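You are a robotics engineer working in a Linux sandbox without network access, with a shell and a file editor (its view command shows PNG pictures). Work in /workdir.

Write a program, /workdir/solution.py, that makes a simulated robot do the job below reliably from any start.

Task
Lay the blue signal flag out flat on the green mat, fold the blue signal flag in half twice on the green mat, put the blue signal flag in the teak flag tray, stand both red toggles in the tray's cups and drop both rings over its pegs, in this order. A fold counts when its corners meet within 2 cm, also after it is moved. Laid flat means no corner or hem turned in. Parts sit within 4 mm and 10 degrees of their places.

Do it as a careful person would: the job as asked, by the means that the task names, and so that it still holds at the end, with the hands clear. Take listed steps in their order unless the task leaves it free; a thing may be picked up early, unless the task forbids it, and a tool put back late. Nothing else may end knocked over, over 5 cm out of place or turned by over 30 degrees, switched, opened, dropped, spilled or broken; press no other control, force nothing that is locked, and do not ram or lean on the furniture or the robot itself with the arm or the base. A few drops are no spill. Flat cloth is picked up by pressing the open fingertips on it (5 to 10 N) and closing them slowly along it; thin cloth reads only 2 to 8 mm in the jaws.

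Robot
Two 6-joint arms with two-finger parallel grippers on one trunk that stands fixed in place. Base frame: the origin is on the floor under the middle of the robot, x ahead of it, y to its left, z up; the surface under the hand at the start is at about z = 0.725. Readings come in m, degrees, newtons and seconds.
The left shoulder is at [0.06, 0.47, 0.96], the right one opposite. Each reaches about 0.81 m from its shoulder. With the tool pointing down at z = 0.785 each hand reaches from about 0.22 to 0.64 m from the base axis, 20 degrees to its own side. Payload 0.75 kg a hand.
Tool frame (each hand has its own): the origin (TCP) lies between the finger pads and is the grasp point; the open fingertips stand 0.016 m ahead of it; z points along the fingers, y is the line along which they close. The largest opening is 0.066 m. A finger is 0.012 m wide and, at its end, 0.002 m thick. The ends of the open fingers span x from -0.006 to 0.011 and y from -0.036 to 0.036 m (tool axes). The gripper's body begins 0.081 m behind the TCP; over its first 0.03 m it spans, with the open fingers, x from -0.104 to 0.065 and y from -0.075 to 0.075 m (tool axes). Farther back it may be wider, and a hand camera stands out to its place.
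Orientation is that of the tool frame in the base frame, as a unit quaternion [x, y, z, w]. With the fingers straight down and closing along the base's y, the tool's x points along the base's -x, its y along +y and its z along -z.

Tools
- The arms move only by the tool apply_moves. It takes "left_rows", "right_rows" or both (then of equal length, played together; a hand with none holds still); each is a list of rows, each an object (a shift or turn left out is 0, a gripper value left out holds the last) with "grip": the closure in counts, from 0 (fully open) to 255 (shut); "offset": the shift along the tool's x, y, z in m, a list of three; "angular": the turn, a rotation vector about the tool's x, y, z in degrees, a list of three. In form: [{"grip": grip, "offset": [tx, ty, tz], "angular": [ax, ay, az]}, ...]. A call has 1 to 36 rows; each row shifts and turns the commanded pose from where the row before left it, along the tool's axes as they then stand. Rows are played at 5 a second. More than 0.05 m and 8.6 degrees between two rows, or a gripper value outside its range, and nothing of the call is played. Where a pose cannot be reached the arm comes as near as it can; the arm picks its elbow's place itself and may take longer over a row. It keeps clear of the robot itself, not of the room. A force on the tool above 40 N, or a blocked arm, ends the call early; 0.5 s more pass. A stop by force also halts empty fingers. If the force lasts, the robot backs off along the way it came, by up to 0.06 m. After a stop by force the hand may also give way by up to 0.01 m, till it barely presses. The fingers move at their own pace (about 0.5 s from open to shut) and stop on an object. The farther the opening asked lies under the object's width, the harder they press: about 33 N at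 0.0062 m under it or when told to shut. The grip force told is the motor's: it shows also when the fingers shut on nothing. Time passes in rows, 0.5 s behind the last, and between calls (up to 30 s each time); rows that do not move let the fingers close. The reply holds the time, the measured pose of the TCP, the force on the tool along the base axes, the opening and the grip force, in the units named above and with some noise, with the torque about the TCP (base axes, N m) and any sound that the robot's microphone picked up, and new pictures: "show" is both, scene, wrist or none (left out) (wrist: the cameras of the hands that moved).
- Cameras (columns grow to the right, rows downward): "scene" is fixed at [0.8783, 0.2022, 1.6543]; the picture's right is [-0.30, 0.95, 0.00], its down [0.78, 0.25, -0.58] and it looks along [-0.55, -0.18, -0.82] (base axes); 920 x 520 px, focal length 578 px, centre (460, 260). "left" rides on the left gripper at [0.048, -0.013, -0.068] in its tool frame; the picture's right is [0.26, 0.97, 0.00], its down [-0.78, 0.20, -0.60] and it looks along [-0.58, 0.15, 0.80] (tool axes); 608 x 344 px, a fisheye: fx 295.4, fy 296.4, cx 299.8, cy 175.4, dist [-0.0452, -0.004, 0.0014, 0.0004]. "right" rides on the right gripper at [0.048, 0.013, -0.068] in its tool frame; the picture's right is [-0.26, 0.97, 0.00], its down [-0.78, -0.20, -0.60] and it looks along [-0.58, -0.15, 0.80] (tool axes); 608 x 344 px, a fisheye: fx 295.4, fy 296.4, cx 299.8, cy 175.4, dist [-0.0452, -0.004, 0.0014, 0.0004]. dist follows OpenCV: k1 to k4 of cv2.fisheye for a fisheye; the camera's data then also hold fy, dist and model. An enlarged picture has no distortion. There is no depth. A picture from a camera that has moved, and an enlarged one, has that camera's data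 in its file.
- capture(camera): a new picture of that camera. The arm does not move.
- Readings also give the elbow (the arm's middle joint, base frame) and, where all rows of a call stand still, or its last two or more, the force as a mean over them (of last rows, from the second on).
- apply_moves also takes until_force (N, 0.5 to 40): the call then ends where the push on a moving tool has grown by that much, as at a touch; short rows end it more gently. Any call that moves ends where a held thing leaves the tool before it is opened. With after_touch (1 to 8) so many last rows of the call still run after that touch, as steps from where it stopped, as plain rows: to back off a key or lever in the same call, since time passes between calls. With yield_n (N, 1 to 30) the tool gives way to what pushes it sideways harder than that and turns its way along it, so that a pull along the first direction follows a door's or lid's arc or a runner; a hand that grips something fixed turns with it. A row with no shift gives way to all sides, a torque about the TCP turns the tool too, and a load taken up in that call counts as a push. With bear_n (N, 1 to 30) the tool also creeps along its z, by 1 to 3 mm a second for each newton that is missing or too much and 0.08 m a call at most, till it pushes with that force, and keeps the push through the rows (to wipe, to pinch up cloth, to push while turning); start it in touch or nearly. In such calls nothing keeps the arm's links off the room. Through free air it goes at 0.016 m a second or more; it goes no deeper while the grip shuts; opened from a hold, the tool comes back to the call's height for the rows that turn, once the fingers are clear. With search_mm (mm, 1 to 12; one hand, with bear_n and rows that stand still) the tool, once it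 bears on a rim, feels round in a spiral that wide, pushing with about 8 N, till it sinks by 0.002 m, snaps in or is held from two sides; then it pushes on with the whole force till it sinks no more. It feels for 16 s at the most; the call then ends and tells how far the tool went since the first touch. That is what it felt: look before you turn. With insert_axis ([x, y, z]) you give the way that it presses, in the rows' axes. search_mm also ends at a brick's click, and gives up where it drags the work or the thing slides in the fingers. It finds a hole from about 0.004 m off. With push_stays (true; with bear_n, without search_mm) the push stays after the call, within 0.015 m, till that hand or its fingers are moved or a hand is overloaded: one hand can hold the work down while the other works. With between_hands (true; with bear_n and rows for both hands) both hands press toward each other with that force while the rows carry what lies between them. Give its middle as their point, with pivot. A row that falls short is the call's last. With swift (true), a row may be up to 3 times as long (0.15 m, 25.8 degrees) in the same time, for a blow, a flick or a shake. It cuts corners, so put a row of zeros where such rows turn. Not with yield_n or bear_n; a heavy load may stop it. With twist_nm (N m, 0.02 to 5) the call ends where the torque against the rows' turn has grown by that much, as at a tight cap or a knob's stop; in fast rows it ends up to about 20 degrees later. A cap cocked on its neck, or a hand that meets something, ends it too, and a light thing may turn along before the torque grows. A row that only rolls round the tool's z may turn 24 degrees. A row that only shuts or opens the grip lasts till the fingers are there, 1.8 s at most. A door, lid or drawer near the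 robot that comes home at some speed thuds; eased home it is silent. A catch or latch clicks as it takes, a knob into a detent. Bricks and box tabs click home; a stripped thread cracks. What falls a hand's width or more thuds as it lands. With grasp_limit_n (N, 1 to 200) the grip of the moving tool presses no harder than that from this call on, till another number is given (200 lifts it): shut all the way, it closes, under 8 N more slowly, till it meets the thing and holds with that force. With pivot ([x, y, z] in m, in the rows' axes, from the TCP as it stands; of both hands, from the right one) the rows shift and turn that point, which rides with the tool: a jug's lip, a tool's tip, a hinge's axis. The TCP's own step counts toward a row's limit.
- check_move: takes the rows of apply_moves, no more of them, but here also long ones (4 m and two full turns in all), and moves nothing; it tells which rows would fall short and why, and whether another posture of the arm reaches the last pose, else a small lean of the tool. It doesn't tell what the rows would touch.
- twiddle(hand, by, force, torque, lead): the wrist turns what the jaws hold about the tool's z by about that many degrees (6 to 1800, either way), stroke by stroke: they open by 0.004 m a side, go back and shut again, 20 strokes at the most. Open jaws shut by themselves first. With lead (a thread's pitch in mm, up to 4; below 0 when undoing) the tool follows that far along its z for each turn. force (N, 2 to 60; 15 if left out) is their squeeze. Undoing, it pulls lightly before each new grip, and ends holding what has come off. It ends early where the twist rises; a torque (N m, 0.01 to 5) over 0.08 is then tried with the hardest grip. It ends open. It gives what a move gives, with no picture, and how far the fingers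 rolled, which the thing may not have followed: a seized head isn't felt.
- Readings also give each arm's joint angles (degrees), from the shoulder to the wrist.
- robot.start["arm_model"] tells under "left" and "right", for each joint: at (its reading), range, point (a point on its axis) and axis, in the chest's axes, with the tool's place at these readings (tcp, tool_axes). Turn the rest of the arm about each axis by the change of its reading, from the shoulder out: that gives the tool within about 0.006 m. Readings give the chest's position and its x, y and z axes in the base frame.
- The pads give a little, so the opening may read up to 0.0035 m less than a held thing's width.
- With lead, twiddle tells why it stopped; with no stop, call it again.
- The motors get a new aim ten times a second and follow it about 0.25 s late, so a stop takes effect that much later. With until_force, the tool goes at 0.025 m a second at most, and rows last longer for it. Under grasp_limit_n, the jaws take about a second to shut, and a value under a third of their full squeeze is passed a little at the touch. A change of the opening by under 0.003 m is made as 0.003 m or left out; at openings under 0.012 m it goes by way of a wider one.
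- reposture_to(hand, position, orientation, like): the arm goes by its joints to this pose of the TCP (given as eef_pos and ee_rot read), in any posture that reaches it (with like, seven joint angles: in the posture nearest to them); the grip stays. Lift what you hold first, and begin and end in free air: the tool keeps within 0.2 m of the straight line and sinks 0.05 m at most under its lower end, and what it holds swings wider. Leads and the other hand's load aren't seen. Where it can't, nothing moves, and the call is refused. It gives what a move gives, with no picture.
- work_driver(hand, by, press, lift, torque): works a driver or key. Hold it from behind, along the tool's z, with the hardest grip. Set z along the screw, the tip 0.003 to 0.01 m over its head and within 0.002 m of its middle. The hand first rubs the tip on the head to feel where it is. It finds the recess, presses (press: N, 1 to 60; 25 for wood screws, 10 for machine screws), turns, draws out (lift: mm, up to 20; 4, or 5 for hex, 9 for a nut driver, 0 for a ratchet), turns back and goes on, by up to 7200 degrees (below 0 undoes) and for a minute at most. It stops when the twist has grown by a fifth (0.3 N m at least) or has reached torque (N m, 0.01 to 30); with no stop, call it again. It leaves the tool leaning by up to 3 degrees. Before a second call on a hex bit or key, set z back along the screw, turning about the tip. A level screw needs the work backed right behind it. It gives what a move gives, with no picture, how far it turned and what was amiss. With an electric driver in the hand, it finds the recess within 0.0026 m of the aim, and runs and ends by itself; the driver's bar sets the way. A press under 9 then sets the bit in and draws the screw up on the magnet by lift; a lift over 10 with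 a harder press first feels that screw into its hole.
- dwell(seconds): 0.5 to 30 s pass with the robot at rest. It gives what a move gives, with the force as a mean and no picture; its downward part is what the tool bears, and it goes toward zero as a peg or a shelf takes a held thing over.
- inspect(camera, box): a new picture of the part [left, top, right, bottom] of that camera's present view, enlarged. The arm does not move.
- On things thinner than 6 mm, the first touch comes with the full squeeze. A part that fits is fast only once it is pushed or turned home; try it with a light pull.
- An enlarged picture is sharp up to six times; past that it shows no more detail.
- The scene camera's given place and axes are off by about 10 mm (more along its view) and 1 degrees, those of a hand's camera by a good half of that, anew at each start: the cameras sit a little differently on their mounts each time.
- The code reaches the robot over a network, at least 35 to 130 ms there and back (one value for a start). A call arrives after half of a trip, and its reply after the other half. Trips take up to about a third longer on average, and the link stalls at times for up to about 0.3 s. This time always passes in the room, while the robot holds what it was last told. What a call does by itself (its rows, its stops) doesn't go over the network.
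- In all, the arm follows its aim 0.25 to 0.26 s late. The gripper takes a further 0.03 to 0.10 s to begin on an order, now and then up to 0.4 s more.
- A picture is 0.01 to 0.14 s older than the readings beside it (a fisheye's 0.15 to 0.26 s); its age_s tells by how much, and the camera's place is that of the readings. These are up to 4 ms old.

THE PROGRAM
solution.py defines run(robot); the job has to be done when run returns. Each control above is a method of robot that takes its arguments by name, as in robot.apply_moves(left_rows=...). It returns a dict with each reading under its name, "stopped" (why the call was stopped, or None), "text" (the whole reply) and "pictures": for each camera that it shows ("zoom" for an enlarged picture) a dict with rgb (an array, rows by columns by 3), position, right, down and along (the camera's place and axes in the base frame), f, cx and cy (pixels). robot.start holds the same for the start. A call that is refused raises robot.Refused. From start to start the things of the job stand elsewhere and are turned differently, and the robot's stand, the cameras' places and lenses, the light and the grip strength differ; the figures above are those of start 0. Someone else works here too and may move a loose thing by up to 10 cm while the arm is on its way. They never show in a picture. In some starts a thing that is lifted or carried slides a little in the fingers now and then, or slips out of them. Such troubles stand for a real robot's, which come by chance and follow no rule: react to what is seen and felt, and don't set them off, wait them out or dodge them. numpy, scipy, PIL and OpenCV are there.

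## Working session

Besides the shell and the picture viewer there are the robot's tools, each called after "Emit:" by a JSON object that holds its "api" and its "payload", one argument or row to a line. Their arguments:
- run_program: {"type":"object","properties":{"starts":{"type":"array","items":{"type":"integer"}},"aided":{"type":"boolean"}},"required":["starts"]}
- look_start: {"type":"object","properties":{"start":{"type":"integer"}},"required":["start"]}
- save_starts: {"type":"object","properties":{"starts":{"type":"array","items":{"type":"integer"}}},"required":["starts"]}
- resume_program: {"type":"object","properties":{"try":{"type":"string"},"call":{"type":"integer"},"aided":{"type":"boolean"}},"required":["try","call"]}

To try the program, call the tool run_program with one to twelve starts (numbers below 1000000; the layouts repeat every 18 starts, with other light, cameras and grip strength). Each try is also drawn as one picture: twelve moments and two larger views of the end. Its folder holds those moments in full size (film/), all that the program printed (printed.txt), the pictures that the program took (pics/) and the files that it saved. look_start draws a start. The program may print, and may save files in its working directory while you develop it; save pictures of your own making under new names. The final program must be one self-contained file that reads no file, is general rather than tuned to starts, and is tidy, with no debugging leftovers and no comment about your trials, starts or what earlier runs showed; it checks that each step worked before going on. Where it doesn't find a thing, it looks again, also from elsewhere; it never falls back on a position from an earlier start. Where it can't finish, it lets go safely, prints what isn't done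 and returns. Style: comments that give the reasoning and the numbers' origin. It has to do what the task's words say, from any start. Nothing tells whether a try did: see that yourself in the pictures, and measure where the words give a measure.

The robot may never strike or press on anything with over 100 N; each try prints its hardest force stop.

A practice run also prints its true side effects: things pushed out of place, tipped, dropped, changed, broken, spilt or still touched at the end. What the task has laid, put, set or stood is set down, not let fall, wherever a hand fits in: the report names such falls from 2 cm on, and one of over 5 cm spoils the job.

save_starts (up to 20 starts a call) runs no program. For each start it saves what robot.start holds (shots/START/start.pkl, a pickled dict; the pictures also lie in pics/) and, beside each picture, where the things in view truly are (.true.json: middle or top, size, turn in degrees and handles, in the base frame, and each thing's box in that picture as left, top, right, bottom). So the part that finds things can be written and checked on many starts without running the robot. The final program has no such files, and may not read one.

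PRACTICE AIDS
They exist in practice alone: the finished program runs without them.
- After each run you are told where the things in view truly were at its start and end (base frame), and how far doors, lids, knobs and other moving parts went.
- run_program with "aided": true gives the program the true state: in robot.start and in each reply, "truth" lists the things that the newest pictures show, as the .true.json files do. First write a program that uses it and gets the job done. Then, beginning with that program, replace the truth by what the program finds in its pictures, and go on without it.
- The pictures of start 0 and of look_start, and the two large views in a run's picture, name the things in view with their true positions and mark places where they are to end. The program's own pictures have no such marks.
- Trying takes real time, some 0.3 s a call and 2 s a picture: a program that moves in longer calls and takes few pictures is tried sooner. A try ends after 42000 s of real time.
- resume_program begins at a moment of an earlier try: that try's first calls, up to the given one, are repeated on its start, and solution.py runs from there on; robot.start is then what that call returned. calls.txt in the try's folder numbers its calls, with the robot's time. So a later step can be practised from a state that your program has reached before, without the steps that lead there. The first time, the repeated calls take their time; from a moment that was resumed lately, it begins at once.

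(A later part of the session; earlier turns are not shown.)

```bash
cd /workdir; cat dev/xcommon.py; cat dev/xc2.py; cat dev/x16.py
```

```text
V=START//18
FAKE=False
def corners(rig,off,stage=0):
    if FAKE and stage==1: return np.array([[.28,.19,TABLE],[.28,-.18,TABLE],[.58,-.18,TABLE],[.58,.19,TABLE]])
    if FAKE and stage==2: return np.array([[.425,.19,TABLE],[.425,-.18,TABLE],[.425,-.18,TABLE],[.425,.19,TABLE]])
    return np.c_[np.array(thing(rig.reply,'blue signal flag')[0]['own_corners'])[:,:2]+off,np.full(4,TABLE)]
def gaps(rig,tag):
    f=thing(rig.reply,'blue signal flag')
    if not f: return
    f=f[0]; C=np.array(f['own_corners']); D=np.linalg.norm(C[:,None]-C,axis=2)*1000
    log('   GAPS',tag,'t',rig.reply['t'],C.tolist(),'open',f['lies_open'],'top',f['top_z'],'| 03',((C[3]-C[0])*1000).round(),'12',((C[2]-C[1])*1000).round(),'01',((C[1]-C[0])*1000).round(),'max',D.max().round())
VIEWS=[]
def pack(v): return dict(rgb=np.clip(v.rgb,0,255).astype(np.uint8),focal=v.focal,centre=v.centre,dist=v.dist,pose=v.pose)
def shot(rig,tag,c=(0.42,0.0),half=0.27):
    v=snap(rig,tag,c,half); VIEWS.append((tag,'scene',pack(v),thing(rig.reply,'blue signal flag'))); return v
def wrist(rig,arm,tag):
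    v=rig.look(arm); keep(v,tag+arm.name[0]); VIEWS.append((tag,arm.name,pack(v),thing(rig.reply,'blue signal flag'))); return v
def viewpoint(arm,target,dist,yaw,lean):
    R=attitude(yaw,lean); d=R@unit([-0.36,arm.side*0.15,0.92]); return frame(R,target-d*dist-R@np.array([0.048,-arm.side*0.013,-0.068]))
def park(a): return frame(attitude(0),[0.27,a.side*0.42,0.93])
def check(paths,tag):
    for a,P in paths.items():
        q=a.joints; out=[]
        for T in P:
            q,ok=a.solve(T,q); out.append(f"{a.stretch(T):.3f}{'' if ok else '!!'}({np.degrees(q[3]):.0f},{np.degrees(q[4]):.0f},{np.degrees(q[5]):.0f})p{platform_gap(T)*1000:.0f}")
        log('   reach',tag,a.name[0],*out)
    if len(paths)==2: log('   handgap',[round(hand_gap(A,B)*1000) for A,B in zip(*paths.values())])
def release(rig,arms,way):
    rig.hold(arms,1,jaws={a:0.02 for a in arms})
    rig.move({a:[shifted(a.pose,way*0.04+UP*0.012),shifted(a.pose,way*0.045+UP*0.07)] for a in arms},0.08)
def run(robot):
    try: run2(robot)
    finally: pickle.dump(VIEWS,open('views.pkl','wb'))
def rel(rig,tag,w,off,bar):
    """corners relative to the hands: behind the bar, across, height"""
    f=thing(rig.reply,'blue signal flag')
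    if not f: return
    C=np.array(f[0]['own_corners'])+np.r_[off,0]; m=np.mean([tips_of(a.pose) for a in rig.arms],axis=0)
    a,b=[tips_of(a.pose) for a in rig.arms]; u=unit((a-b)*[1,1,0]); back=np.cross(u,UP)
    if back[0]<0: back=-back
    log(f"   REL {tag:10s} x{m[0]:.3f} h{(a[2]-TABLE)*1000:.0f},{(b[2]-TABLE)*1000:.0f} back",((C-m)@back*1000).round(),'across',((C-m)@u*1000).round(),'z',((C[:,2]-TABLE)*1000).round(),rig.reply['stopped'] or '')
def rolled(T,r):
    ax=unit(np.cross(T[:3,1],UP)); return tips_at(tips_of(T),turn(ax*(np.radians(r)-np.arcsin(T[2,1])))@T[:3,:3])
def rock(rig,rolls,F,rows=2):
    rig.run({a:a.line([rolled(a.pose,r)],[rows]) for a,r in rolls.items()},rest=1,push={a:-UP*F for a in rolls})
def vfit(rig,arms,F):
    d={}
    for r in (1.8,-1.8):
        rock(rig,{a:r for a in arms},F)
        for a in arms: d.setdefault(a,[]).append((slope(a),tips_of(a.pose)[2]))
    v={a:(p[0][0]+p[1][0])/2-(p[0][1]-p[1][1])/0.068 for a,p in d.items()}
    log('   VFIT',[f'{a.name[0]} {np.degrees(x):.2f}' for a,x in v.items()])
    rock(rig,{a:np.degrees(x) for a,x in v.items()},F); return v
def let_up(rig,arms):
    rig.run({a:[a.joints]*2 for a in arms},push={a:-UP*1.0 for a in arms})
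    rig.move({a:[shifted(a.pose,UP*0.004),shifted(a.pose,UP*0.008),shifted(a.pose,UP*0.035)] for a in arms},0.1)
def flatten(rig,mat,off,x0=0.27):
    L,R=rig.arms
    C=corners(rig,off); my=mat.place[1]
    eL=unit(C[3]-C[0]); eR=unit(C[2]-C[1]); s=0.135; F=6
    pL=C[0]+s*eL+0.012*np.cross(eL,UP); pR=C[1]+s*eR-0.02*np.cross(eR,UP)
    G={L:tips_at(pL,attitude(bearing(eL)-90,10)),R:tips_at(pR,attitude(bearing(eR)+90,10))}
    rig.move(lifted(G,0.08),0.22)
    press(rig,G,F,within=0.004)
    iL=(tips_of(L.pose)-C[0])@np.cross(eL,UP); iR=-(tips_of(R.pose)-C[1])@np.cross(eR,UP)
    def spread(W): return {L:tips_at([x0+s,my+W/2-iL,TABLE],attitude(-90,10)),R:tips_at([x0+s,my-W/2+iR,TABLE],attitude(90,10))}
    drag(rig,spread(0.366),F); gaps(rig,'drag')
    let_up(rig,rig.arms); gaps(rig,'FLAT')
def rel(rig,tag,off):
    f=thing(rig.reply,'blue signal flag')
    if not f: return
    C=np.array(f[0]['own_corners'])+np.r_[off,0]; m=np.mean([tips_of(a.pose) for a in rig.arms],axis=0)
    a,b=[tips_of(a.pose) for a in rig.arms]; u=unit((a-b)*[1,1,0]); back=np.cross(u,UP)
    if back[0]<0: back=-back
    log(f"   REL {tag:10s} x{m[0]:.3f} h{(a[2]-TABLE)*1000:.0f},{(b[2]-TABLE)*1000:.0f} back",((C-m)@back*1000).round(),'across',((C-m)@u*1000).round(),'z',((C[:,2]-TABLE)*1000).round(),rig.reply['stopped'] or '')
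def rel1(rig,tag,off,arm,way):
    f=thing(rig.reply,'blue signal flag')
    if not f: return
    f=f[0]; C=np.array(f['own_corners'])+np.r_[off,0]; m=tips_of(arm.pose); D=np.linalg.norm(C[:,None]-C,axis=2)*1000; ac=np.cross(UP,way); ac=ac if ac[0]>0 else -ac
    log(f"   REL {tag:9s} h{(m[2]-TABLE)*1000:.0f} back",((C-m)@-way*1000).round(),'across',((C-m)@ac*1000).round(),'z',((C[:,2]-TABLE)*1000).round(),'MAX',D.max().round(),'open',f['lies_open'],'top',f['top_z'],'w',arm.width,(rig.reply['stopped'] or '')[:50])
def close_up(rig,tag,p,r):
    c=rig.scene_view.pixels(np.array(p)); h=r/np.linalg.norm(p-rig.scene_view.eye)*rig.scene_view.focal[0]
    v=rig.look(rig.scene,np.clip([c[0]-h*1.3,c[1]-h,c[0]+h*1.3,c[1]+h],0,[919,519,919,519])); keep(v,tag); VIEWS.append((tag,'scene',pack(v),thing(rig.reply,'blue signal flag')))
def swift(rig,P): return rig.run({a:a.line(p,[1]*len(p)) for a,p in P.items()},swift=True,free=False)
def fold1(rig,mat,off,lip='sweep',bias=-0.001,inset=0.016,ex=0.335,relay=None):
    L,R=rig.arms; my=mat.place[1]
    C=corners(rig,off,1); mL=(C[0]+C[3])/2; mR=(C[1]+C[2])/2; u=unit(mL-mR); way=np.cross(UP,u)
    G={L:tips_at(mL-inset*u-bias*way,attitude(bearing(-u),0)),R:tips_at(mR+inset*u-(bias+0.002)*way,attitude(bearing(u),0))}
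    press(rig,G,10); pinch(rig,[L,R],10); C=corners(rig,off,1)
    for a,e in ((L,(0,3)),(R,(1,2))): log('   PINCH 1',a.name[0],'w',a.width,'d',[round(abs((C[i]-tips_of(a.pose))@way)*1000) for i in e])
    G={L:shifted(G[L],u*0.0015),R:shifted(G[R],-u*0.0015)}
    bar=Bar(G,way); sw=wrapped(180-bearing(way)); l=0.117; w=np.array([-1,0]); D=0.235; e=np.array([ex,my])
    rig.move(bar.path([(bar.middle,0.04),(bar.middle,l+0.03)]),0.1)
    t,te,he=(25,42,0.03) if lip=='high' else (25,15,0.014)
    def S(s,h): return (e-w*(D-s),h,sw,t+(te-t)*s/D)
    P=bar.path([S(0,l+0.03)]); check(P,'start'); rig.move(P,0.12,rest=3); rel(rig,'hang',off)
    P=bar.path([S(*x) for x in [(0.09,l-0.005),(0.175,0.06),(0.21,0.04),(0.228,max(he,0.025)),(D,he)]]); check(P,'fling'); swift(rig,P); rel(rig,'L1',off)
    if relay:
        h,dr,tl=relay; back=0.10-np.sqrt(0.112**2-h**2)*0.85
        rig.move(bar.path([(e-w*back*0.45,h*0.65,sw,20),(e-w*back,h,sw,tl)]),0.1); rel(rig,'relift',off)
        rig.move(bar.path([(e-w*(back-dr),h,sw,tl),(e-w*(back*0.45-dr),h*0.62,sw,tl*0.8),(e+w*dr,0.012,sw,10)]),0.08); rel(rig,'L1b',off)
        e=e+w*(dr-0.035)
    if lip=='sweep':
        rig.move(bar.path([(e,0.02,sw,0)]),0.05,jaws={L:0.045,R:0.045},rest=1)
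        rig.move(bar.path([(e+w*0.028,0.022,sw,0),(e+w*0.040,0.012,sw,0),(e+w*0.043,0.001,sw,0)]),0.05,free=False)
        rig.run({a:[a.joints]*2 for a in rig.arms},push={a:-UP*4 for a in rig.arms}); gaps(rig,'pat')
        let_up(rig,rig.arms)
    elif lip=='near':
        rig.move(bar.path([(e+w*0.035,0.012,sw,8)]),0.08); rig.hold([L,R],1,jaws={L:0.02,R:0.02}); rig.move(bar.path([(e+w*0.045,0.025,sw,5),(e+w*0.045,0.08,sw,0)]),0.1)
    else: release(rig,[L,R],at(w,0)*0.5)
    gaps(rig,'FOLD1')
def rel2(rig,tag,off,arm):
    f=thing(rig.reply,'blue signal flag')
    if not f: return
    f=f[0]; C=np.array(f['own_corners'])+np.r_[off,0]-UP*TABLE; m=tips_of(arm.pose)-UP*TABLE; D=np.linalg.norm(C[:,None]-C,axis=2)*1000
    log(f"   REL {tag:8s} tip",(m*1000).round(),'x',(C[:,0]*1000).round(),'y',(C[:,1]*1000).round(),'z',(C[:,2]*1000).round(),'MAX',D.max().round(),'open',f['lies_open'],'top',f['top_z'],'w',arm.width,(rig.reply['stopped'] or '')[:50])
X=np.array([1.,0,0]); Y=np.array([0,1.,0])
def zoom(rig,arm,tag,box=(160,50,460,260)):
    v=rig.look(arm,box); keep(v,tag+arm.name[0]); VIEWS.append((tag,arm.name+'z',pack(v),thing(rig.reply,'blue signal flag')))
def tr(rig,tag,off,arms):
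    f=thing(rig.reply,'blue signal flag')
    if not f: return
    f=f[0]; C=(np.array(f['own_corners'])+np.r_[off,0]-UP*TABLE)*1000; D=np.linalg.norm(C[:,None]-C,axis=2)
    log(f"   REL {tag:8s} t{rig.reply['t']:.0f}",*[f"{a.name[0]}{((tips_of(a.pose)-UP*TABLE)*1000).round().astype(int).tolist()}w{a.width*1000:.1f}" for a in arms],'C',*[c.round().astype(int).tolist() for c in C],f"d03 {D[0,3]:.0f} d12 {D[1,2]:.0f} MAX {D.max():.0f} open",f['lies_open'],'top',f['top_z'],(rig.reply['stopped'] or '')[:40])
def true3(rig,off): return np.array(thing(rig.reply,'blue signal flag')[0]['own_corners'])+np.r_[off,0]

def tilted(R,way,deg): return turn(np.cross(UP,way)*np.radians(deg))@R
def path(ps): return {k:[p[k] for p in ps] for k in ps[0]}
def set_down(rig,G,outs,ws,F,dip,clear=0.014):
    aims={a:-dip/ws[a]*np.sign(T[:3,1]@outs[a]) for a,T in G.items()}
    G={a:resting(rolled(T,np.degrees(aims[a]))) for a,T in G.items()}
    rig.move(lifted(G,clear+0.02),0.2,jaws=ws); rig.move(lifted(G,clear),0.06,free=False)
    rig.settle(lifted(G,clear),0.0015,tries=2,level=True)
    rig.move(lifted(G,0.0005),0.04,free=False); bear(rig,{a:F for a in G})
    return aims
def squeeze(rig,stages,F,aims):
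    """stages: list of {arm:[openings]}"""
    for st in stages:
        for _ in range(3):
            reply=rig.play({a:[levelling(a,aims[a])]*len(w) for a,w in st.items()},{a:[255*(1-x/JAW) for x in w] for a,w in st.items()})
            log('   stroke',[f"{a.name[0]} {w[-1]*1000:.0f} {np.degrees(slope(a)-aims[a]):.2f} z{(tips_of(a.pose)[2]-TABLE)*1000:.1f} F{a.force[2]:.0f} w{a.width*1000:.1f}" for a,w in st.items()],(reply['stopped'] or '')[:60])
            if not reply['stopped']: break
            for a in st: a.push=np.zeros(3)
            st={a:w[-1:] for a,w in st.items()}; bear(rig,{a:F for a in st})
def scoop(rig,G,outs,w,F,dip,fast):
    aims=set_down(rig,G,outs,{a:w for a in G},F,dip)
    st=[[w],[w-0.006],[w-0.013],[max(w-0.026,0),0,0]] if fast else [[w],[w-0.006],[w-0.012]]+[[x] for x in np.arange(w-0.019,0.0115,-0.007)]+[[0,0]]
    squeeze(rig,[{a:s for a in G} for s in st],F,aims)
def let_go(rig,E,way,a,w,off,tag,low=None):
    arms=list(E)
    def back(T): return shifted(T,T[:3,1]*np.sign(T[:3,1]@-way)*w/2)
    E={k:back(T) for k,T in E.items()}
    rig.move(E,0.04,jaws={k:w for k in arms},rest=1); tr(rig,tag+'open',off,arms)
    S={}
    for k,T in E.items():
        t=np.degrees(np.arcsin(abs(T[2,1]))); p=tips_of(T)+way*(a+w*0.6)
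        if low: p[2]=TABLE+low
        S[k]=tips_at(p,tilted(T[:3,:3],way,-0.7*t))
    check({k:[T] for k,T in S.items()},'sweep')
    rig.move({k:[T,shifted(T,UP*0.04)] for k,T in S.items()},0.06); tr(rig,tag+'free',off,arms)
def micro(rig,jobs,off,tag,F=8,dip=0.0005):
    """jobs: {arm:(point on bottom hem, direction into the cloth, gap, yaw)}"""
    ws={k:min(max(j[2]+0.017,0.03),0.06) for k,j in jobs.items()}; d={k:min(j[2]-0.003,0.03) for k,j in jobs.items()}
    G={k:tips_at(p+inn*(0.002+ws[k]/2),attitude(yaw,0)) for k,(p,inn,g,yaw) in jobs.items()}
    aims=set_down(rig,G,{k:-j[1] for k,j in jobs.items()},ws,F,dip,clear=0.018); tr(rig,tag+'down',off,list(G))
    n=int(np.ceil(max(d.values())/0.009)); log('   micro',[(k.name[0],round(ws[k]*1000),round(d[k]*1000)) for k in G])
    for i in range(n+1):
        squeeze(rig,[{k:[max(ws[k]-d[k]*i/n,0.0125)] for k in G}],F,aims)
    tr(rig,tag+'shut',off,list(G))
    for k in G: zoom(rig,k,tag)
    let_up(rig,list(G)); tr(rig,tag+'done',off,list(G))
def run2(robot):
    rig=Rig(robot); L,R=rig.arms; both=[L,R]
    mat=load_cal(rig,f'/workdir/runs/010_start{START}/cal.pkl'); rig.scene_view=View(robot.start['pictures']['scene'],rig.scene)
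    off=mat.place[:2]-thing(robot.start,'green mat')[0]['top'][:2]; my=mat.place[1]
    #   a along fast hend wopen
    P1=[(30,35,0,15,12),(30,45,1,22,12),(30,55,0,30,12),(30,35,1,30,25),(30,45,0,15,25),(30,55,1,22,25),
        (28,15,0,12,12),(28,15,1,20,12),(36,45,0,30,12),(36,45,1,22,12),(28,70,0,25,12),(28,25,1,15,12)][V%12]
    #   a along fast hend wopen dip tilt
    P2=[(28,35,0,22,12,1.2,20),(28,45,0,22,12,1.2,20),(28,35,1,22,12,1.2,0),(28,45,1,30,25,1.2,20),(28,10,0,12,12,1.2,20),(28,10,1,20,12,0.8,20),
        (28,35,1,22,12,0.8,20),(28,45,0,22,25,0.8,0),(22,10,0,12,12,1.2,20),(34,40,0,30,12,1.2,20),(28,22,0,18,12,1.2,20),(28,10,0,12,12,1.2,0)][V%12]
    log('mode',P1,P2)
    flatten(rig,mat,off,0.27)
    a,along,fast,hend,wo=P1; a/=1000; along/=1000; hend/=1000; wo/=1000; F=10; lean=6+along*100
    for attempt in range(2):
        C=corners(rig,off,1); u=unit(C[3]-C[2]); out=np.cross(u,UP); w=a+0.008
        G={L:tips_at(C[3]-along*u-(a-w/2)*out,attitude(bearing(-u),lean)),R:tips_at(C[2]+along*u-(a-w/2)*out,attitude(bearing(u),lean))}
        check({k:[T] for k,T in G.items()},'pick')
        scoop(rig,G,{L:out,R:out},w,F,0.0003,fast); tr(rig,'1shut',off,both); zoom(rig,R,'1shut')
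        rig.move({k:shifted(T,UP*0.04-out*0.012) for k,T in G.items()},0.08); tr(rig,'1up',off,both)
        if FAKE or min(L.width,R.width)>0.0003: break
        if attempt: return
        rig.move(lifted(G,0.008),0.08); rig.hold(both,2,jaws={L:w,R:w}); rig.move(lifted(G,0.04),0.1); a+=0.004
    r=0.142-a/2-0.01; tilt=25
    def goal():
        C=corners(rig,off,1); u=unit(C[0]-C[1]); out=np.cross(u,UP)
        return {L:C[0]-along*u,R:C[1]+along*u},out,{L:attitude(bearing(-u),lean),R:attitude(bearing(u),lean)}
    r=0.142-a
    def arc(deg):
        c,out,Rs=goal(); b=np.radians(deg); q=r*(1-0.13*abs(np.sin(2*b)))
        return {k:tips_at(c[k]+out*(0.140-q*np.sin(b))+UP*(q*np.cos(b)+0.008),tilted(Rs[k],-out,tilt*np.clip((deg+45)/90,0,1))) for k in both}
    Pa=path([arc(d) for d in (-45,-20,0,25,50,66)]); check(Pa,'arc'); rig.move(Pa,0.1); tr(rig,'1at66',off,both); wrist(rig,R,'1at66')
    c,out,Rs=goal(); d=a+0.002 if along>0.03 else 0.024
    while True:
        E={k:tips_at(c[k]+out*d+UP*hend,tilted(Rs[k],-out,tilt)) for k in both}
        if min(map(platform_gap,E.values()))>0.02 or tilt<5: break
        tilt-=3
    log('tilt',tilt); check({k:[T] for k,T in E.items()},'end')
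    rig.move(E,0.05); rig.settle(E,0.002,1); tr(rig,'1laid',off,both); wrist(rig,R,'1laid')
    let_go(rig,E,-out,a,wo,off,'1',low=min(hend,0.014))
    def survey(tag):
        c,out,Rs=goal(); rig.move({k:viewpoint(k,c[k]+out*0.0+k.side*Y*along,0.15,-k.side*90,0) for k in both},0.2)
        for k in both: wrist(rig,k,tag)
    survey('1see'); shot(rig,'1see')
    for _ in range(2):
        C=corners(rig,off,2); c,out,Rs=goal(); u=np.cross(UP,out); gap={L:(C[3]-C[0])@out,R:(C[2]-C[1])@out}
        if FAKE: gap={L:0.02,R:0.01}
        edge={L:C[0]-u*(max(0,(C[0]-C[3])@u)+0.010),R:C[1]+u*(max(0,(C[2]-C[1])@u)+0.010)}
        jobs={k:(edge[k],out,gap[k],bearing(-k.side*u)) for k in both if 0.008<gap[k]<0.06}
        if not jobs: break
        micro(rig,jobs,off,'m1')
    tr(rig,'FOLD1',off,both)
    # fold 2, right hand
    a,along,fast,hend,wo,dip,tilt=P2; a/=1000; along/=1000; hend/=1000; wo/=1000; dip/=1000; F=12; lean=10
    rig.move({L:frame(attitude(-75,35),[0.33,0.30,0.88]),R:shifted(R.pose,UP*0.03)},0.2)
    C=corners(rig,off,2) if not FAKE else np.array([[.28,.19,TABLE],[.28,-.18,TABLE],[.28,-.18,TABLE],[.28,.19,TABLE]])
    u=unit(C[1]+C[2]-C[0]-C[3]); a0=np.cross(UP,u); hem=sorted([C[1]@u,C[2]@u]); w=a+0.007+min(hem[1]-hem[0],0.012)
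    T=tips_at(u*(hem[0]-a+w/2)+a0*(max(C[1]@a0,C[2]@a0)+along)+UP*TABLE,attitude(bearing(a0),lean))
    rig.move({R:shifted(T,UP*0.06)},0.2); wrist(rig,R,'2above')
    scoop(rig,{R:T},{R:u},w,F,dip,fast); tr(rig,'2shut',off,[R]); wrist(rig,R,'2shut')
    rig.move({R:shifted(T,UP*0.05-u*0.012)},0.08); tr(rig,'2up',off,[R])
    if not FAKE and true3(rig,off)[[1,2],2].min()<TABLE+0.03: return
    r=0.180-a; yo=0.02; Xp=tips_of(T)[0]; R0=attitude(0,lean)
    def P(y,h,t=0): return tips_at([Xp,y,TABLE+h],tilted(R0,Y,t))
    def low(): C=corners(rig,off,2); return (C[0]+C[3])/2 if not FAKE else at((0.28,yo),TABLE)
    rig.move({R:P(-0.185,r+0.015)},0.1)
    rig.move({R:P(-0.185-np.clip(low()[1]-yo,0,0.10),r+0.015)},0.1); tr(rig,'2drag',off,[R])
    def aim():
        if FAKE: return 0.28+along
        C=true3(rig,off); return low()[0]+np.clip(tips_of(R.pose)[0]-(C[1,0]+C[2,0])/2,along-0.01,along+0.015)
    yf=low()[1]-0.177; Xp=aim()
    def arc2(deg): b=np.radians(deg); q=r*(1-0.13*np.sin(2*b)); return P(yf+q*np.sin(b),q*np.cos(b)+0.012,tilt*min(1,(deg+20)/70))
    Pa={R:[arc2(d) for d in (0,25,50,70)]}; check(Pa,'arc2'); rig.move(Pa,0.1); tr(rig,'2at70',off,[R]); wrist(rig,R,'2at70')
    d=a+0.002 if along>0.03 else 0.018
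    Xp=aim(); E={R:P(low()[1]-d,hend,tilt)}; check({R:[E[R]]},'end2')
    rig.move(E,0.05); rig.settle(E,0.002,1); tr(rig,'2laid',off,[R]); wrist(rig,R,'2laid')
    let_go(rig,E,Y,a,wo,off,'2',low=min(hend,0.016))
    rig.move({R:viewpoint(R,low(),0.15,0,0)},0.2); wrist(rig,R,'2see'); shot(rig,'2see')
    C=corners(rig,off,2); gap=min(C[0,1],C[3,1])-min(C[1,1],C[2,1])
    if FAKE: gap=0.02; C[:,1]=yo; C[:,0]=0.28
    if 0.009<gap<0.06:
        micro(rig,{R:(at((C[:,0].max()+0.010,min(C[0,1],C[3,1])),TABLE),-Y,gap,0)},off,'m2',dip=0.001)
    tr(rig,'FOLD2',off,[R])
```

```bash
cd /workdir; sed -i 's/(28,70,0,25,12)/(28,62,0,25,12)/' dev/x16.py; python3 dev/build.py dev/xcommon.py dev/xc2.py dev/x16.py; cat src/00_head.py src/10_geom.py src/20_arm.py
```

```text
"""Spread and fold the signal flag, stow it in the tray, then stow toggles and rings."""
import itertools

import cv2
import numpy as np
from scipy import ndimage
from scipy.optimize import least_squares
from scipy.spatial.transform import Rotation

TABLE = 0.725                      # height of the table top, from the job sheet
MAT = np.array([0.38, 0.46])       # the green mat, measured: depth and width
TIP = 0.016                        # the fingertips stand this far ahead of the TCP
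JAW = 0.066                        # largest opening
UP = np.array([0.0, 0.0, 1.0])


class Trouble(Exception):
    """A step did not work and the program has no further way to try it."""
# ---------------------------------------------------------------- geometry

def unit(v):
    v = np.asarray(v, float)
    return v / (np.linalg.norm(v, axis=-1, keepdims=True) + 1e-12)


def turn(rotvec):
    return cv2.Rodrigues(np.asarray(rotvec, float))[0]


def rotvec(R):
    return Rotation.from_matrix(R).as_rotvec()


def frame(R, p):
    T = np.eye(4)
    T[:3, :3], T[:3, 3] = R, p
    return T


def inverse(T):
    return frame(T[:3, :3].T, -T[:3, :3].T @ T[:3, 3])


def apply(T, points):
    return np.asarray(points, float) @ T[:3, :3].T + T[:3, 3]


def nudge(six):
    """A small rigid motion: rotation vector, then shift."""
    return frame(turn(six[:3]), six[3:])


def shifted(T, shift):
    return frame(T[:3, :3], T[:3, 3] + shift)


def between(A, B, s):
    """The pose a share s of the way from A to B."""
    R = A[:3, :3] @ turn(s * rotvec(A[:3, :3].T @ B[:3, :3]))
    return frame(R, (1 - s) * A[:3, 3] + s * B[:3, 3])


def heading(degrees):
    a = np.radians(degrees)
    return np.array([np.cos(a), np.sin(a), 0.0])


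def bearing(v):
    return np.degrees(np.arctan2(v[1], v[0]))


def wrapped(degrees, period=360.0):
    return (degrees + period / 2) % period - period / 2


def at(xy, z):
    return np.array([xy[0], xy[1], z], float)


def attitude(yaw, lean=0.0, roll=0.0):
    """Tool axes for fingers that point down and lean toward the bearing yaw.

    The jaws close square to that bearing, and the hand camera looks along it.
    """
    fingers_down = np.diag([-1.0, 1.0, -1.0])
    return Rotation.from_euler("ZYX", [yaw, -lean, roll], degrees=True).as_matrix() @ fingers_down


def tips_at(point, R):
    """The tool pose that puts the middle of the fingertips on a point."""
    return frame(R, np.asarray(point, float) - TIP * R[:, 2])


def tips_of(T):
    return T[:3, 3] + TIP * T[:3, 2]


# ---------------------------------------------------------------- pictures

class View:
    """A picture with its lens and the camera's calibrated pose."""

    def __init__(self, picture, owner, joints=None):
        self.rgb = (np.asarray(picture["rgb"]) * owner.balance).astype(np.float32)
        self.focal = np.array([picture["f"], picture.get("fy", picture["f"])])
        self.centre = np.array([picture["cx"], picture["cy"]]) - 0.5
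        self.dist = picture["dist"] if picture.get("model") == "fisheye" else None
        u, _, v = np.linalg.svd(np.array([picture[k] for k in ("right", "down", "along")]).T)
        self.told = frame(u @ v, picture["position"])
        self.owner, self.joints = owner, joints
        self.place()

    def place(self):
        self.pose = self.owner.camera_pose(self.told, self.joints)
        self.eye = self.pose[:3, 3]

    def _bend(self, angle):
        return 1 + sum(k * angle ** (2 * i + 2) for i, k in enumerate(self.dist))

    def own_rays(self, pixels):
        xy = (np.asarray(pixels, float) - self.centre) / self.focal
        if self.dist is None:
            return unit(np.concatenate([xy, np.ones_like(xy[..., :1])], -1))
        angle = bent = np.linalg.norm(xy, axis=-1, keepdims=True)
        for _ in range(8):
            angle = bent / self._bend(angle)
        return np.concatenate([unit(xy) * np.sin(angle), np.cos(angle)], -1)

    def rays(self, pixels):
        return self.own_rays(pixels) @ self.pose[:3, :3].T

    def on_level(self, pixels, z):
        d = self.rays(pixels)
        return self.eye + d * (z - self.eye[2]) / np.minimum(d[..., 2:], -1e-3)

    def pixels(self, points):
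        c = apply(inverse(self.pose), points)
        if self.dist is None:
            return c[..., :2] / np.maximum(c[..., 2:], 1e-3) * self.focal + self.centre
        angle = np.arctan2(np.linalg.norm(c[..., :2], axis=-1, keepdims=True), c[..., 2:])
        return unit(c[..., :2]) * angle * self._bend(angle) * self.focal + self.centre

    def shows(self, points, margin=0):
        p = self.pixels(points)
        size = np.array(self.rgb.shape[1::-1])
        return np.all((p >= margin) & (p <= size - 1 - margin), axis=-1)


class Plan:
    """A picture redrawn as seen from straight above, on the level z."""

    def __init__(self, view, middle, half, z, step=0.001):
        self.step, self.z = step, z
        self.origin = np.asarray(middle[:2], float) - half
        n = np.round(2 * np.broadcast_to(half, 2) / step).astype(int) + 1
        grid = np.stack(np.meshgrid(np.arange(n[0]), np.arange(n[1])), -1)
        self.points = self.world(grid)
        p = view.pixels(self.points).astype(np.float32)
        self.rgb = cv2.remap(view.rgb, p[..., 0], p[..., 1], cv2.INTER_LINEAR)

    def world(self, cells):
        xy = np.asarray(cells, float) * self.step + self.origin
        return np.concatenate([xy, np.full_like(xy[..., :1], self.z)], -1)

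    def cells(self, points):
        return (np.asarray(points, float)[..., :2] - self.origin) / self.step


def sample(image, pixels):
    """Bilinear values of an image at pixel positions."""
    where = [pixels[..., 1], pixels[..., 0]]
    if image.ndim == 2:
        return ndimage.map_coordinates(image, where, order=1, mode="nearest")
    return np.stack([sample(image[..., k], pixels) for k in range(image.shape[2])], -1)


def smooth(rgb, sigma=1.0):
    return cv2.GaussianBlur(rgb.astype(np.float32), (0, 0), sigma)


def edges(grey, least):
    """Sub-pixel edge points of a smooth image, with normals toward the brighter side."""
    gx, gy = cv2.Sobel(grey, cv2.CV_32F, 1, 0) / 8, cv2.Sobel(grey, cv2.CV_32F, 0, 1) / 8
    slope = np.hypot(gx, gy)
    v, u = np.nonzero(slope > least)
    p, n, here = np.c_[u, v].astype(float), unit(np.c_[gx[v, u], gy[v, u]]), slope[v, u]
    a, b = sample(slope, p - n), sample(slope, p + n)
    crest = (here >= a) & (here > b)
    p += n * (0.5 * (a - b) / np.minimum(a + b - 2 * here, -1e-6))[:, None]
    return p[crest], n[crest]


def blobs(mask, least=1):
    """The connected parts of a mask with at least so many pixels, largest first."""
    _, labels, stats, _ = cv2.connectedComponentsWithStats(mask.astype(np.uint8))
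    area = stats[:, cv2.CC_STAT_AREA]
    return [labels == i for i in np.argsort(-area) if i > 0 and area[i] >= least]


def disc(radius):
    return cv2.getStructuringElement(cv2.MORPH_ELLIPSE, (2 * radius + 1, 2 * radius + 1))


def opened(mask, radius):
    return cv2.morphologyEx(mask.astype(np.uint8), cv2.MORPH_OPEN, disc(radius)) > 0


def closed(mask, radius):
    return cv2.morphologyEx(mask.astype(np.uint8), cv2.MORPH_CLOSE, disc(radius)) > 0


def grown(mask, radius):
    return cv2.dilate(mask.astype(np.uint8), disc(radius)) > 0


def channels(rgb):
    return np.moveaxis(np.asarray(rgb, np.float32) + 1, -1, 0)


# Colours are told by ratios of the channels, which hold under any brightness.
def is_green(rgb):
    r, g, b = channels(rgb)
    return (g > 1.15 * r) & (g > 1.08 * b) & (g > 30)


def is_blue(rgb):
    r, g, b = channels(rgb)
    return (b > 1.9 * r) & (b > 1.5 * g) & (b > 40)


def is_red(rgb):
    r, g, b = channels(rgb)
    return (r > 2.0 * g) & (r > 1.8 * b) & (g < 1.45 * b + 6) & (r > 50)
# ---------------------------------------------------------------- arms and cameras

HAND = 0.2      # from the wrist's centre to the TCP, as in the arm model
# How far each joint trails its command through friction, measured in free air.
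STICTION = np.radians([0.17, 0.9, 0.5, 0.3, 0.5, 0.35])
# The torque per radian of lead, from how far the hand gives under a known push.
STIFFNESS = np.array([200.0, 200.0, 170.0, 30.0, 45.0, 30.0])


class SceneCamera:
    name = "scene"

    def __init__(self):
        self.mount, self.balance = np.zeros(6), np.ones(3)

    def camera_pose(self, told, joints):
        return told @ nudge(self.mount)


class Arm:
    """One arm: its kinematics, its calibration and the pose last commanded.

    The readings come from the motors, so the true pose is that of joints which
    stand off by small constant angles. All callers work in true poses.
    """

    def __init__(self, name, start):
        self.name, self.side = name, 1 if name == "left" else -1
        model = start["arm_model"][name]
        self.real = [j for j, axis in enumerate(model["axis"]) if np.any(axis)]
        chest = frame(np.array(start["chest axes"]).T, start["chest position"])
        self.axes = unit(np.array(model["axis"])[self.real] @ chest[:3, :3].T)
        self.points = apply(chest, np.array(model["point"])[self.real])
        self.zero = np.radians(model["at"])[self.real]
        self.limits = np.radians(model["range"])[self.real]
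        u, _, v = np.linalg.svd(np.array(model["tool_axes"]).T)
        self.home = chest @ frame(u @ v, model["tcp"])
        self.shoulder = self.points[1]
        self.offsets, self.mount, self.balance = np.zeros(6), np.zeros(6), np.ones(3)
        self.joints = self.zero
        self.read(start)
        self.command, self.grip, self.push = self.joints, 0.0, np.zeros(3)

    def read(self, reply):
        def get(key):
            return reply[f"{self.name}_{key}"]
        self.told = frame(Rotation.from_quat(get("ee_rot")).as_matrix(), get("eef_pos"))
        # The pose is read more finely than the joint angles, so these are refined from it.
        self.joints = self.solve(self.told, np.radians(get("joint angles"))[self.real])[0]
        self.width, self.force = get("grip_width"), np.array(get("ft_force"))

    def chain(self, q):
        """Tool pose, joint axes and a point on each axis at the joint angles q."""
        T, axes, points = np.eye(4), [], []
        for axis, point, angle in zip(self.axes, self.points, q - self.zero):
            axes.append(T[:3, :3] @ axis)
            points.append(T[:3, :3] @ point + T[:3, 3])
            R = turn(axis * angle)
            T = T @ frame(R, point - R @ point)
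        return T @ self.home, np.array(axes), np.array(points)

    def solve(self, goal, q=None):
        """Joint angles for a tool pose by damped Newton steps, and whether they reach it."""
        q = np.array(self.joints if q is None else q)
        for _ in range(60):
            T, axes, points = self.chain(q)
            # The hand's length weighs turns against shifts.
            miss = np.r_[goal[:3, 3] - T[:3, 3], HAND * rotvec(goal[:3, :3] @ T[:3, :3].T)]
            if np.linalg.norm(miss) < 5e-5:
                return q, True
            J = np.c_[np.cross(axes, T[:3, 3] - points), HAND * axes].T
            step = np.linalg.solve(J.T @ J + 1e-5 * np.eye(6), J.T @ miss)
            q = np.clip(q + step * min(1, 0.3 / np.abs(step).max()), *self.limits.T)
        return q, False

    def posture(self, goal):
        """The usual joint angles (elbow up, wrist bent down) for a pose, or None."""
        azimuth = self.outward(goal[:3, 3] - HAND * goal[:3, 2])
        roll = wrapped(bearing(goal[:3, 1]) - 90 - azimuth)
        q, reached = self.solve(goal, np.radians([-self.side * azimuth, 20, 100, 0, 60,
                                                  self.side * roll]))
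        return q if reached else None

    def error(self, q):
        """What turns a pose as read at the joint angles q into the true one."""
        return self.chain(q + self.offsets)[0] @ inverse(self.chain(q)[0])

    def camera_pose(self, told, joints):
        return self.error(joints) @ told @ nudge(self.mount)

    @property
    def pose(self):
        return self.chain(self.joints + self.offsets)[0]

    def outward(self, point):
        return bearing(np.asarray(point)[:2] - self.shoulder[:2])

    def stretch(self, goal):
        """Distance from shoulder to wrist; the arm is straight at 0.606 m."""
        return np.linalg.norm(goal[:3, 3] - HAND * goal[:3, 2] - self.shoulder)

    def line(self, goals, counts):
        """Joint angles (as read) along straight lines through true poses."""
        q, last, track = self.joints + self.offsets, self.pose, []
        for goal, n in zip(goals, counts):
            for i in range(n):
                q = self.solve(between(last, goal, (i + 1) / n), q)[0]
                track.append(q - self.offsets)
            last = goal
        return track

    def bend(self, q, force):
        """The lead of each joint that makes the fingertips push with this force."""
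        T, axes, points = self.chain(q)
        return np.cross(axes, tips_of(T) - points) @ force / STIFFNESS

    def commands(self, track, push):
        """Joint commands for a track: each joint is led by as much as friction holds it back.

        The push of the fingertips changes to the new one over the first rows.
        """
        lead = self.command - self.joints - self.bend(self.joints, self.push)
        last, out = self.joints, []
        for i, q in enumerate(track):
            lead = np.clip(lead + 6 * (q - last), -STICTION, STICTION)
            share = min(1, (i + 1) / min(len(track), 3))
            out.append(q + lead + self.bend(q, self.push + share * (push - self.push)))
            last = q
        self.push = push
        return out

    def reckon(self, track):
        """Correct the command, which the robot does not report, after a move in free air.

        Pressing and stops shift it, but a joint that has just moved trails it by its stiction.
        """
        lead = self.command - self.joints
        lately = track[-1] - track[max(len(track) - 4, 0)]
        lead = np.where(np.abs(lately) > 1.5 * STICTION, np.sign(lately) * STICTION, lead)
        self.command = self.joints + np.clip(lead, -2 * STICTION, 2 * STICTION)


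class Rig:
    """Both arms and the three cameras behind the robot's calls."""

    def __init__(self, robot):
        self.robot = robot
        self.left, self.right = self.arms = [Arm(n, robot.start) for n in ("left", "right")]
        self.scene = SceneCamera()
        self.reply = robot.start

    def look(self, camera, box=None):
        if box is None:
            picture = self.robot.capture(camera=camera.name)["pictures"][camera.name]
        else:
            box = [int(round(b)) for b in box]
            picture = self.robot.inspect(camera=camera.name, box=box)["pictures"]["zoom"]
        return View(picture, camera, getattr(camera, "joints", None))

    def play(self, commands, grips=None, **options):
        """Send each arm through its list of joint commands, one row each."""
        rows = {arm: [] for arm in commands}
        for k in range(len(next(iter(commands.values())))):
            ends = {arm: (arm.chain(arm.command)[0], arm.chain(c[k])[0]) for arm, c in commands.items()}
            # A row may shift by 0.05 m and turn by 8.6 degrees; swift ones by three times that.
            scale = 3 if options.get("swift") else 1
            n = max(count_rows(A, B, 0.049 * scale, 0.148 * scale) for A, B in ends.values())
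            for arm, (A, B) in ends.items():
                arm.command = commands[arm][k]
                for i in range(n):
                    step = inverse(between(A, B, i / n)) @ between(A, B, (i + 1) / n)
                    rows[arm].append({"offset": step[:3, 3].round(6).tolist(),
                                      "angular": np.degrees(rotvec(step[:3, :3])).round(4).tolist()})
                    if grips and arm in grips:
                        arm.grip = rows[arm][-1]["grip"] = float(grips[arm][k])
        for first in range(0, len(rows[arm]), 36):
            part = {a.name + "_rows": r[first:first + 36] for a, r in rows.items()}
            self.reply = self.robot.apply_moves(**part, **options)
            for arm in self.arms:
                arm.read(self.reply)
            if self.reply["stopped"]:
                for arm in commands:
                    arm.command = arm.joints
                break
        return self.reply

    def run(self, tracks, rest=0, free=True, jaws=None, push=None, **options):
        """Follow joint tracks, while the jaws go evenly to the given openings."""
        count = len(next(iter(tracks.values())))
        grips = {arm: np.linspace(arm.grip, 255 * (1 - width / JAW), count + 1)[1:]
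                 for arm, width in (jaws or {}).items()}
        commands = {arm: arm.commands(track, push[arm] if push else np.zeros(3))
                    for arm, track in tracks.items()}
        starts = {arm: arm.joints for arm in tracks}
        reply = self.play({arm: c + c[-1:] * rest for arm, c in commands.items()},
                          {arm: np.r_[g, [g[-1]] * rest] for arm, g in grips.items()}, **options)
        if free and not push and not reply["stopped"] and "bear_n" not in options:
            for arm, track in tracks.items():
                arm.reckon([starts[arm]] + track)
        return reply

    def move(self, paths, speed=0.15, **options):
        """Move on straight lines through true poses, the arms in step; speed is in m/s."""
        paths = {arm: p if isinstance(p, list) else [p] for arm, p in paths.items()}
        counts = np.max([[count_rows(A, B, speed / 5, 0.13) for A, B in zip([arm.pose] + p, p)]
                         for arm, p in paths.items()], axis=0)
        return self.run({arm: arm.line(p, counts) for arm, p in paths.items()}, **options)

    def settle(self, goals, within=0.001, tries=6, level=False):
        """Work off what is left between the hands and their goals; level: sideways only."""
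        for _ in range(tries):
            commands = {}
            for arm, goal in goals.items():
                miss = (tips_of(goal) - tips_of(arm.pose)) * [1, 1, 0.3 if level else 1]
                twist = rotvec(goal[:3, :3] @ arm.pose[:3, :3].T)
                if np.linalg.norm(miss) > within or np.linalg.norm(twist) > 0.02:
                    step = arm.line([goal], [1])[0] - arm.joints
                    lead = arm.command - arm.joints
                    # A joint that has to turn back is first freed of most of its old lead.
                    back = (np.abs(step) > 0.15 * STICTION) & (lead * np.sign(step) < 0.5 * STICTION)
                    lead = np.where(back, 0.5 * STICTION * np.sign(step), lead)
                    commands[arm] = [arm.joints + lead + step]
            if not commands:
                return True
            self.play(commands)
        return False

    def hold(self, arms, rows, jaws=None, **options):
        """Stand still for so many rows, while the jaws go to the given openings."""
        grips = {arm: np.linspace(arm.grip, 255 * (1 - width / JAW), rows + 1)[1:]
                 for arm, width in (jaws or {}).items()}
        return self.play({arm: [arm.command] * rows for arm in arms}, grips, **options)


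def count_rows(A, B, shift, twist):
    """How many rows lead from one pose to another within these steps."""
    return int(np.ceil(max(np.linalg.norm(B[:3, 3] - A[:3, 3]) / shift,
                           np.linalg.norm(rotvec(A[:3, :3].T @ B[:3, :3])) / twist, 1)))
```

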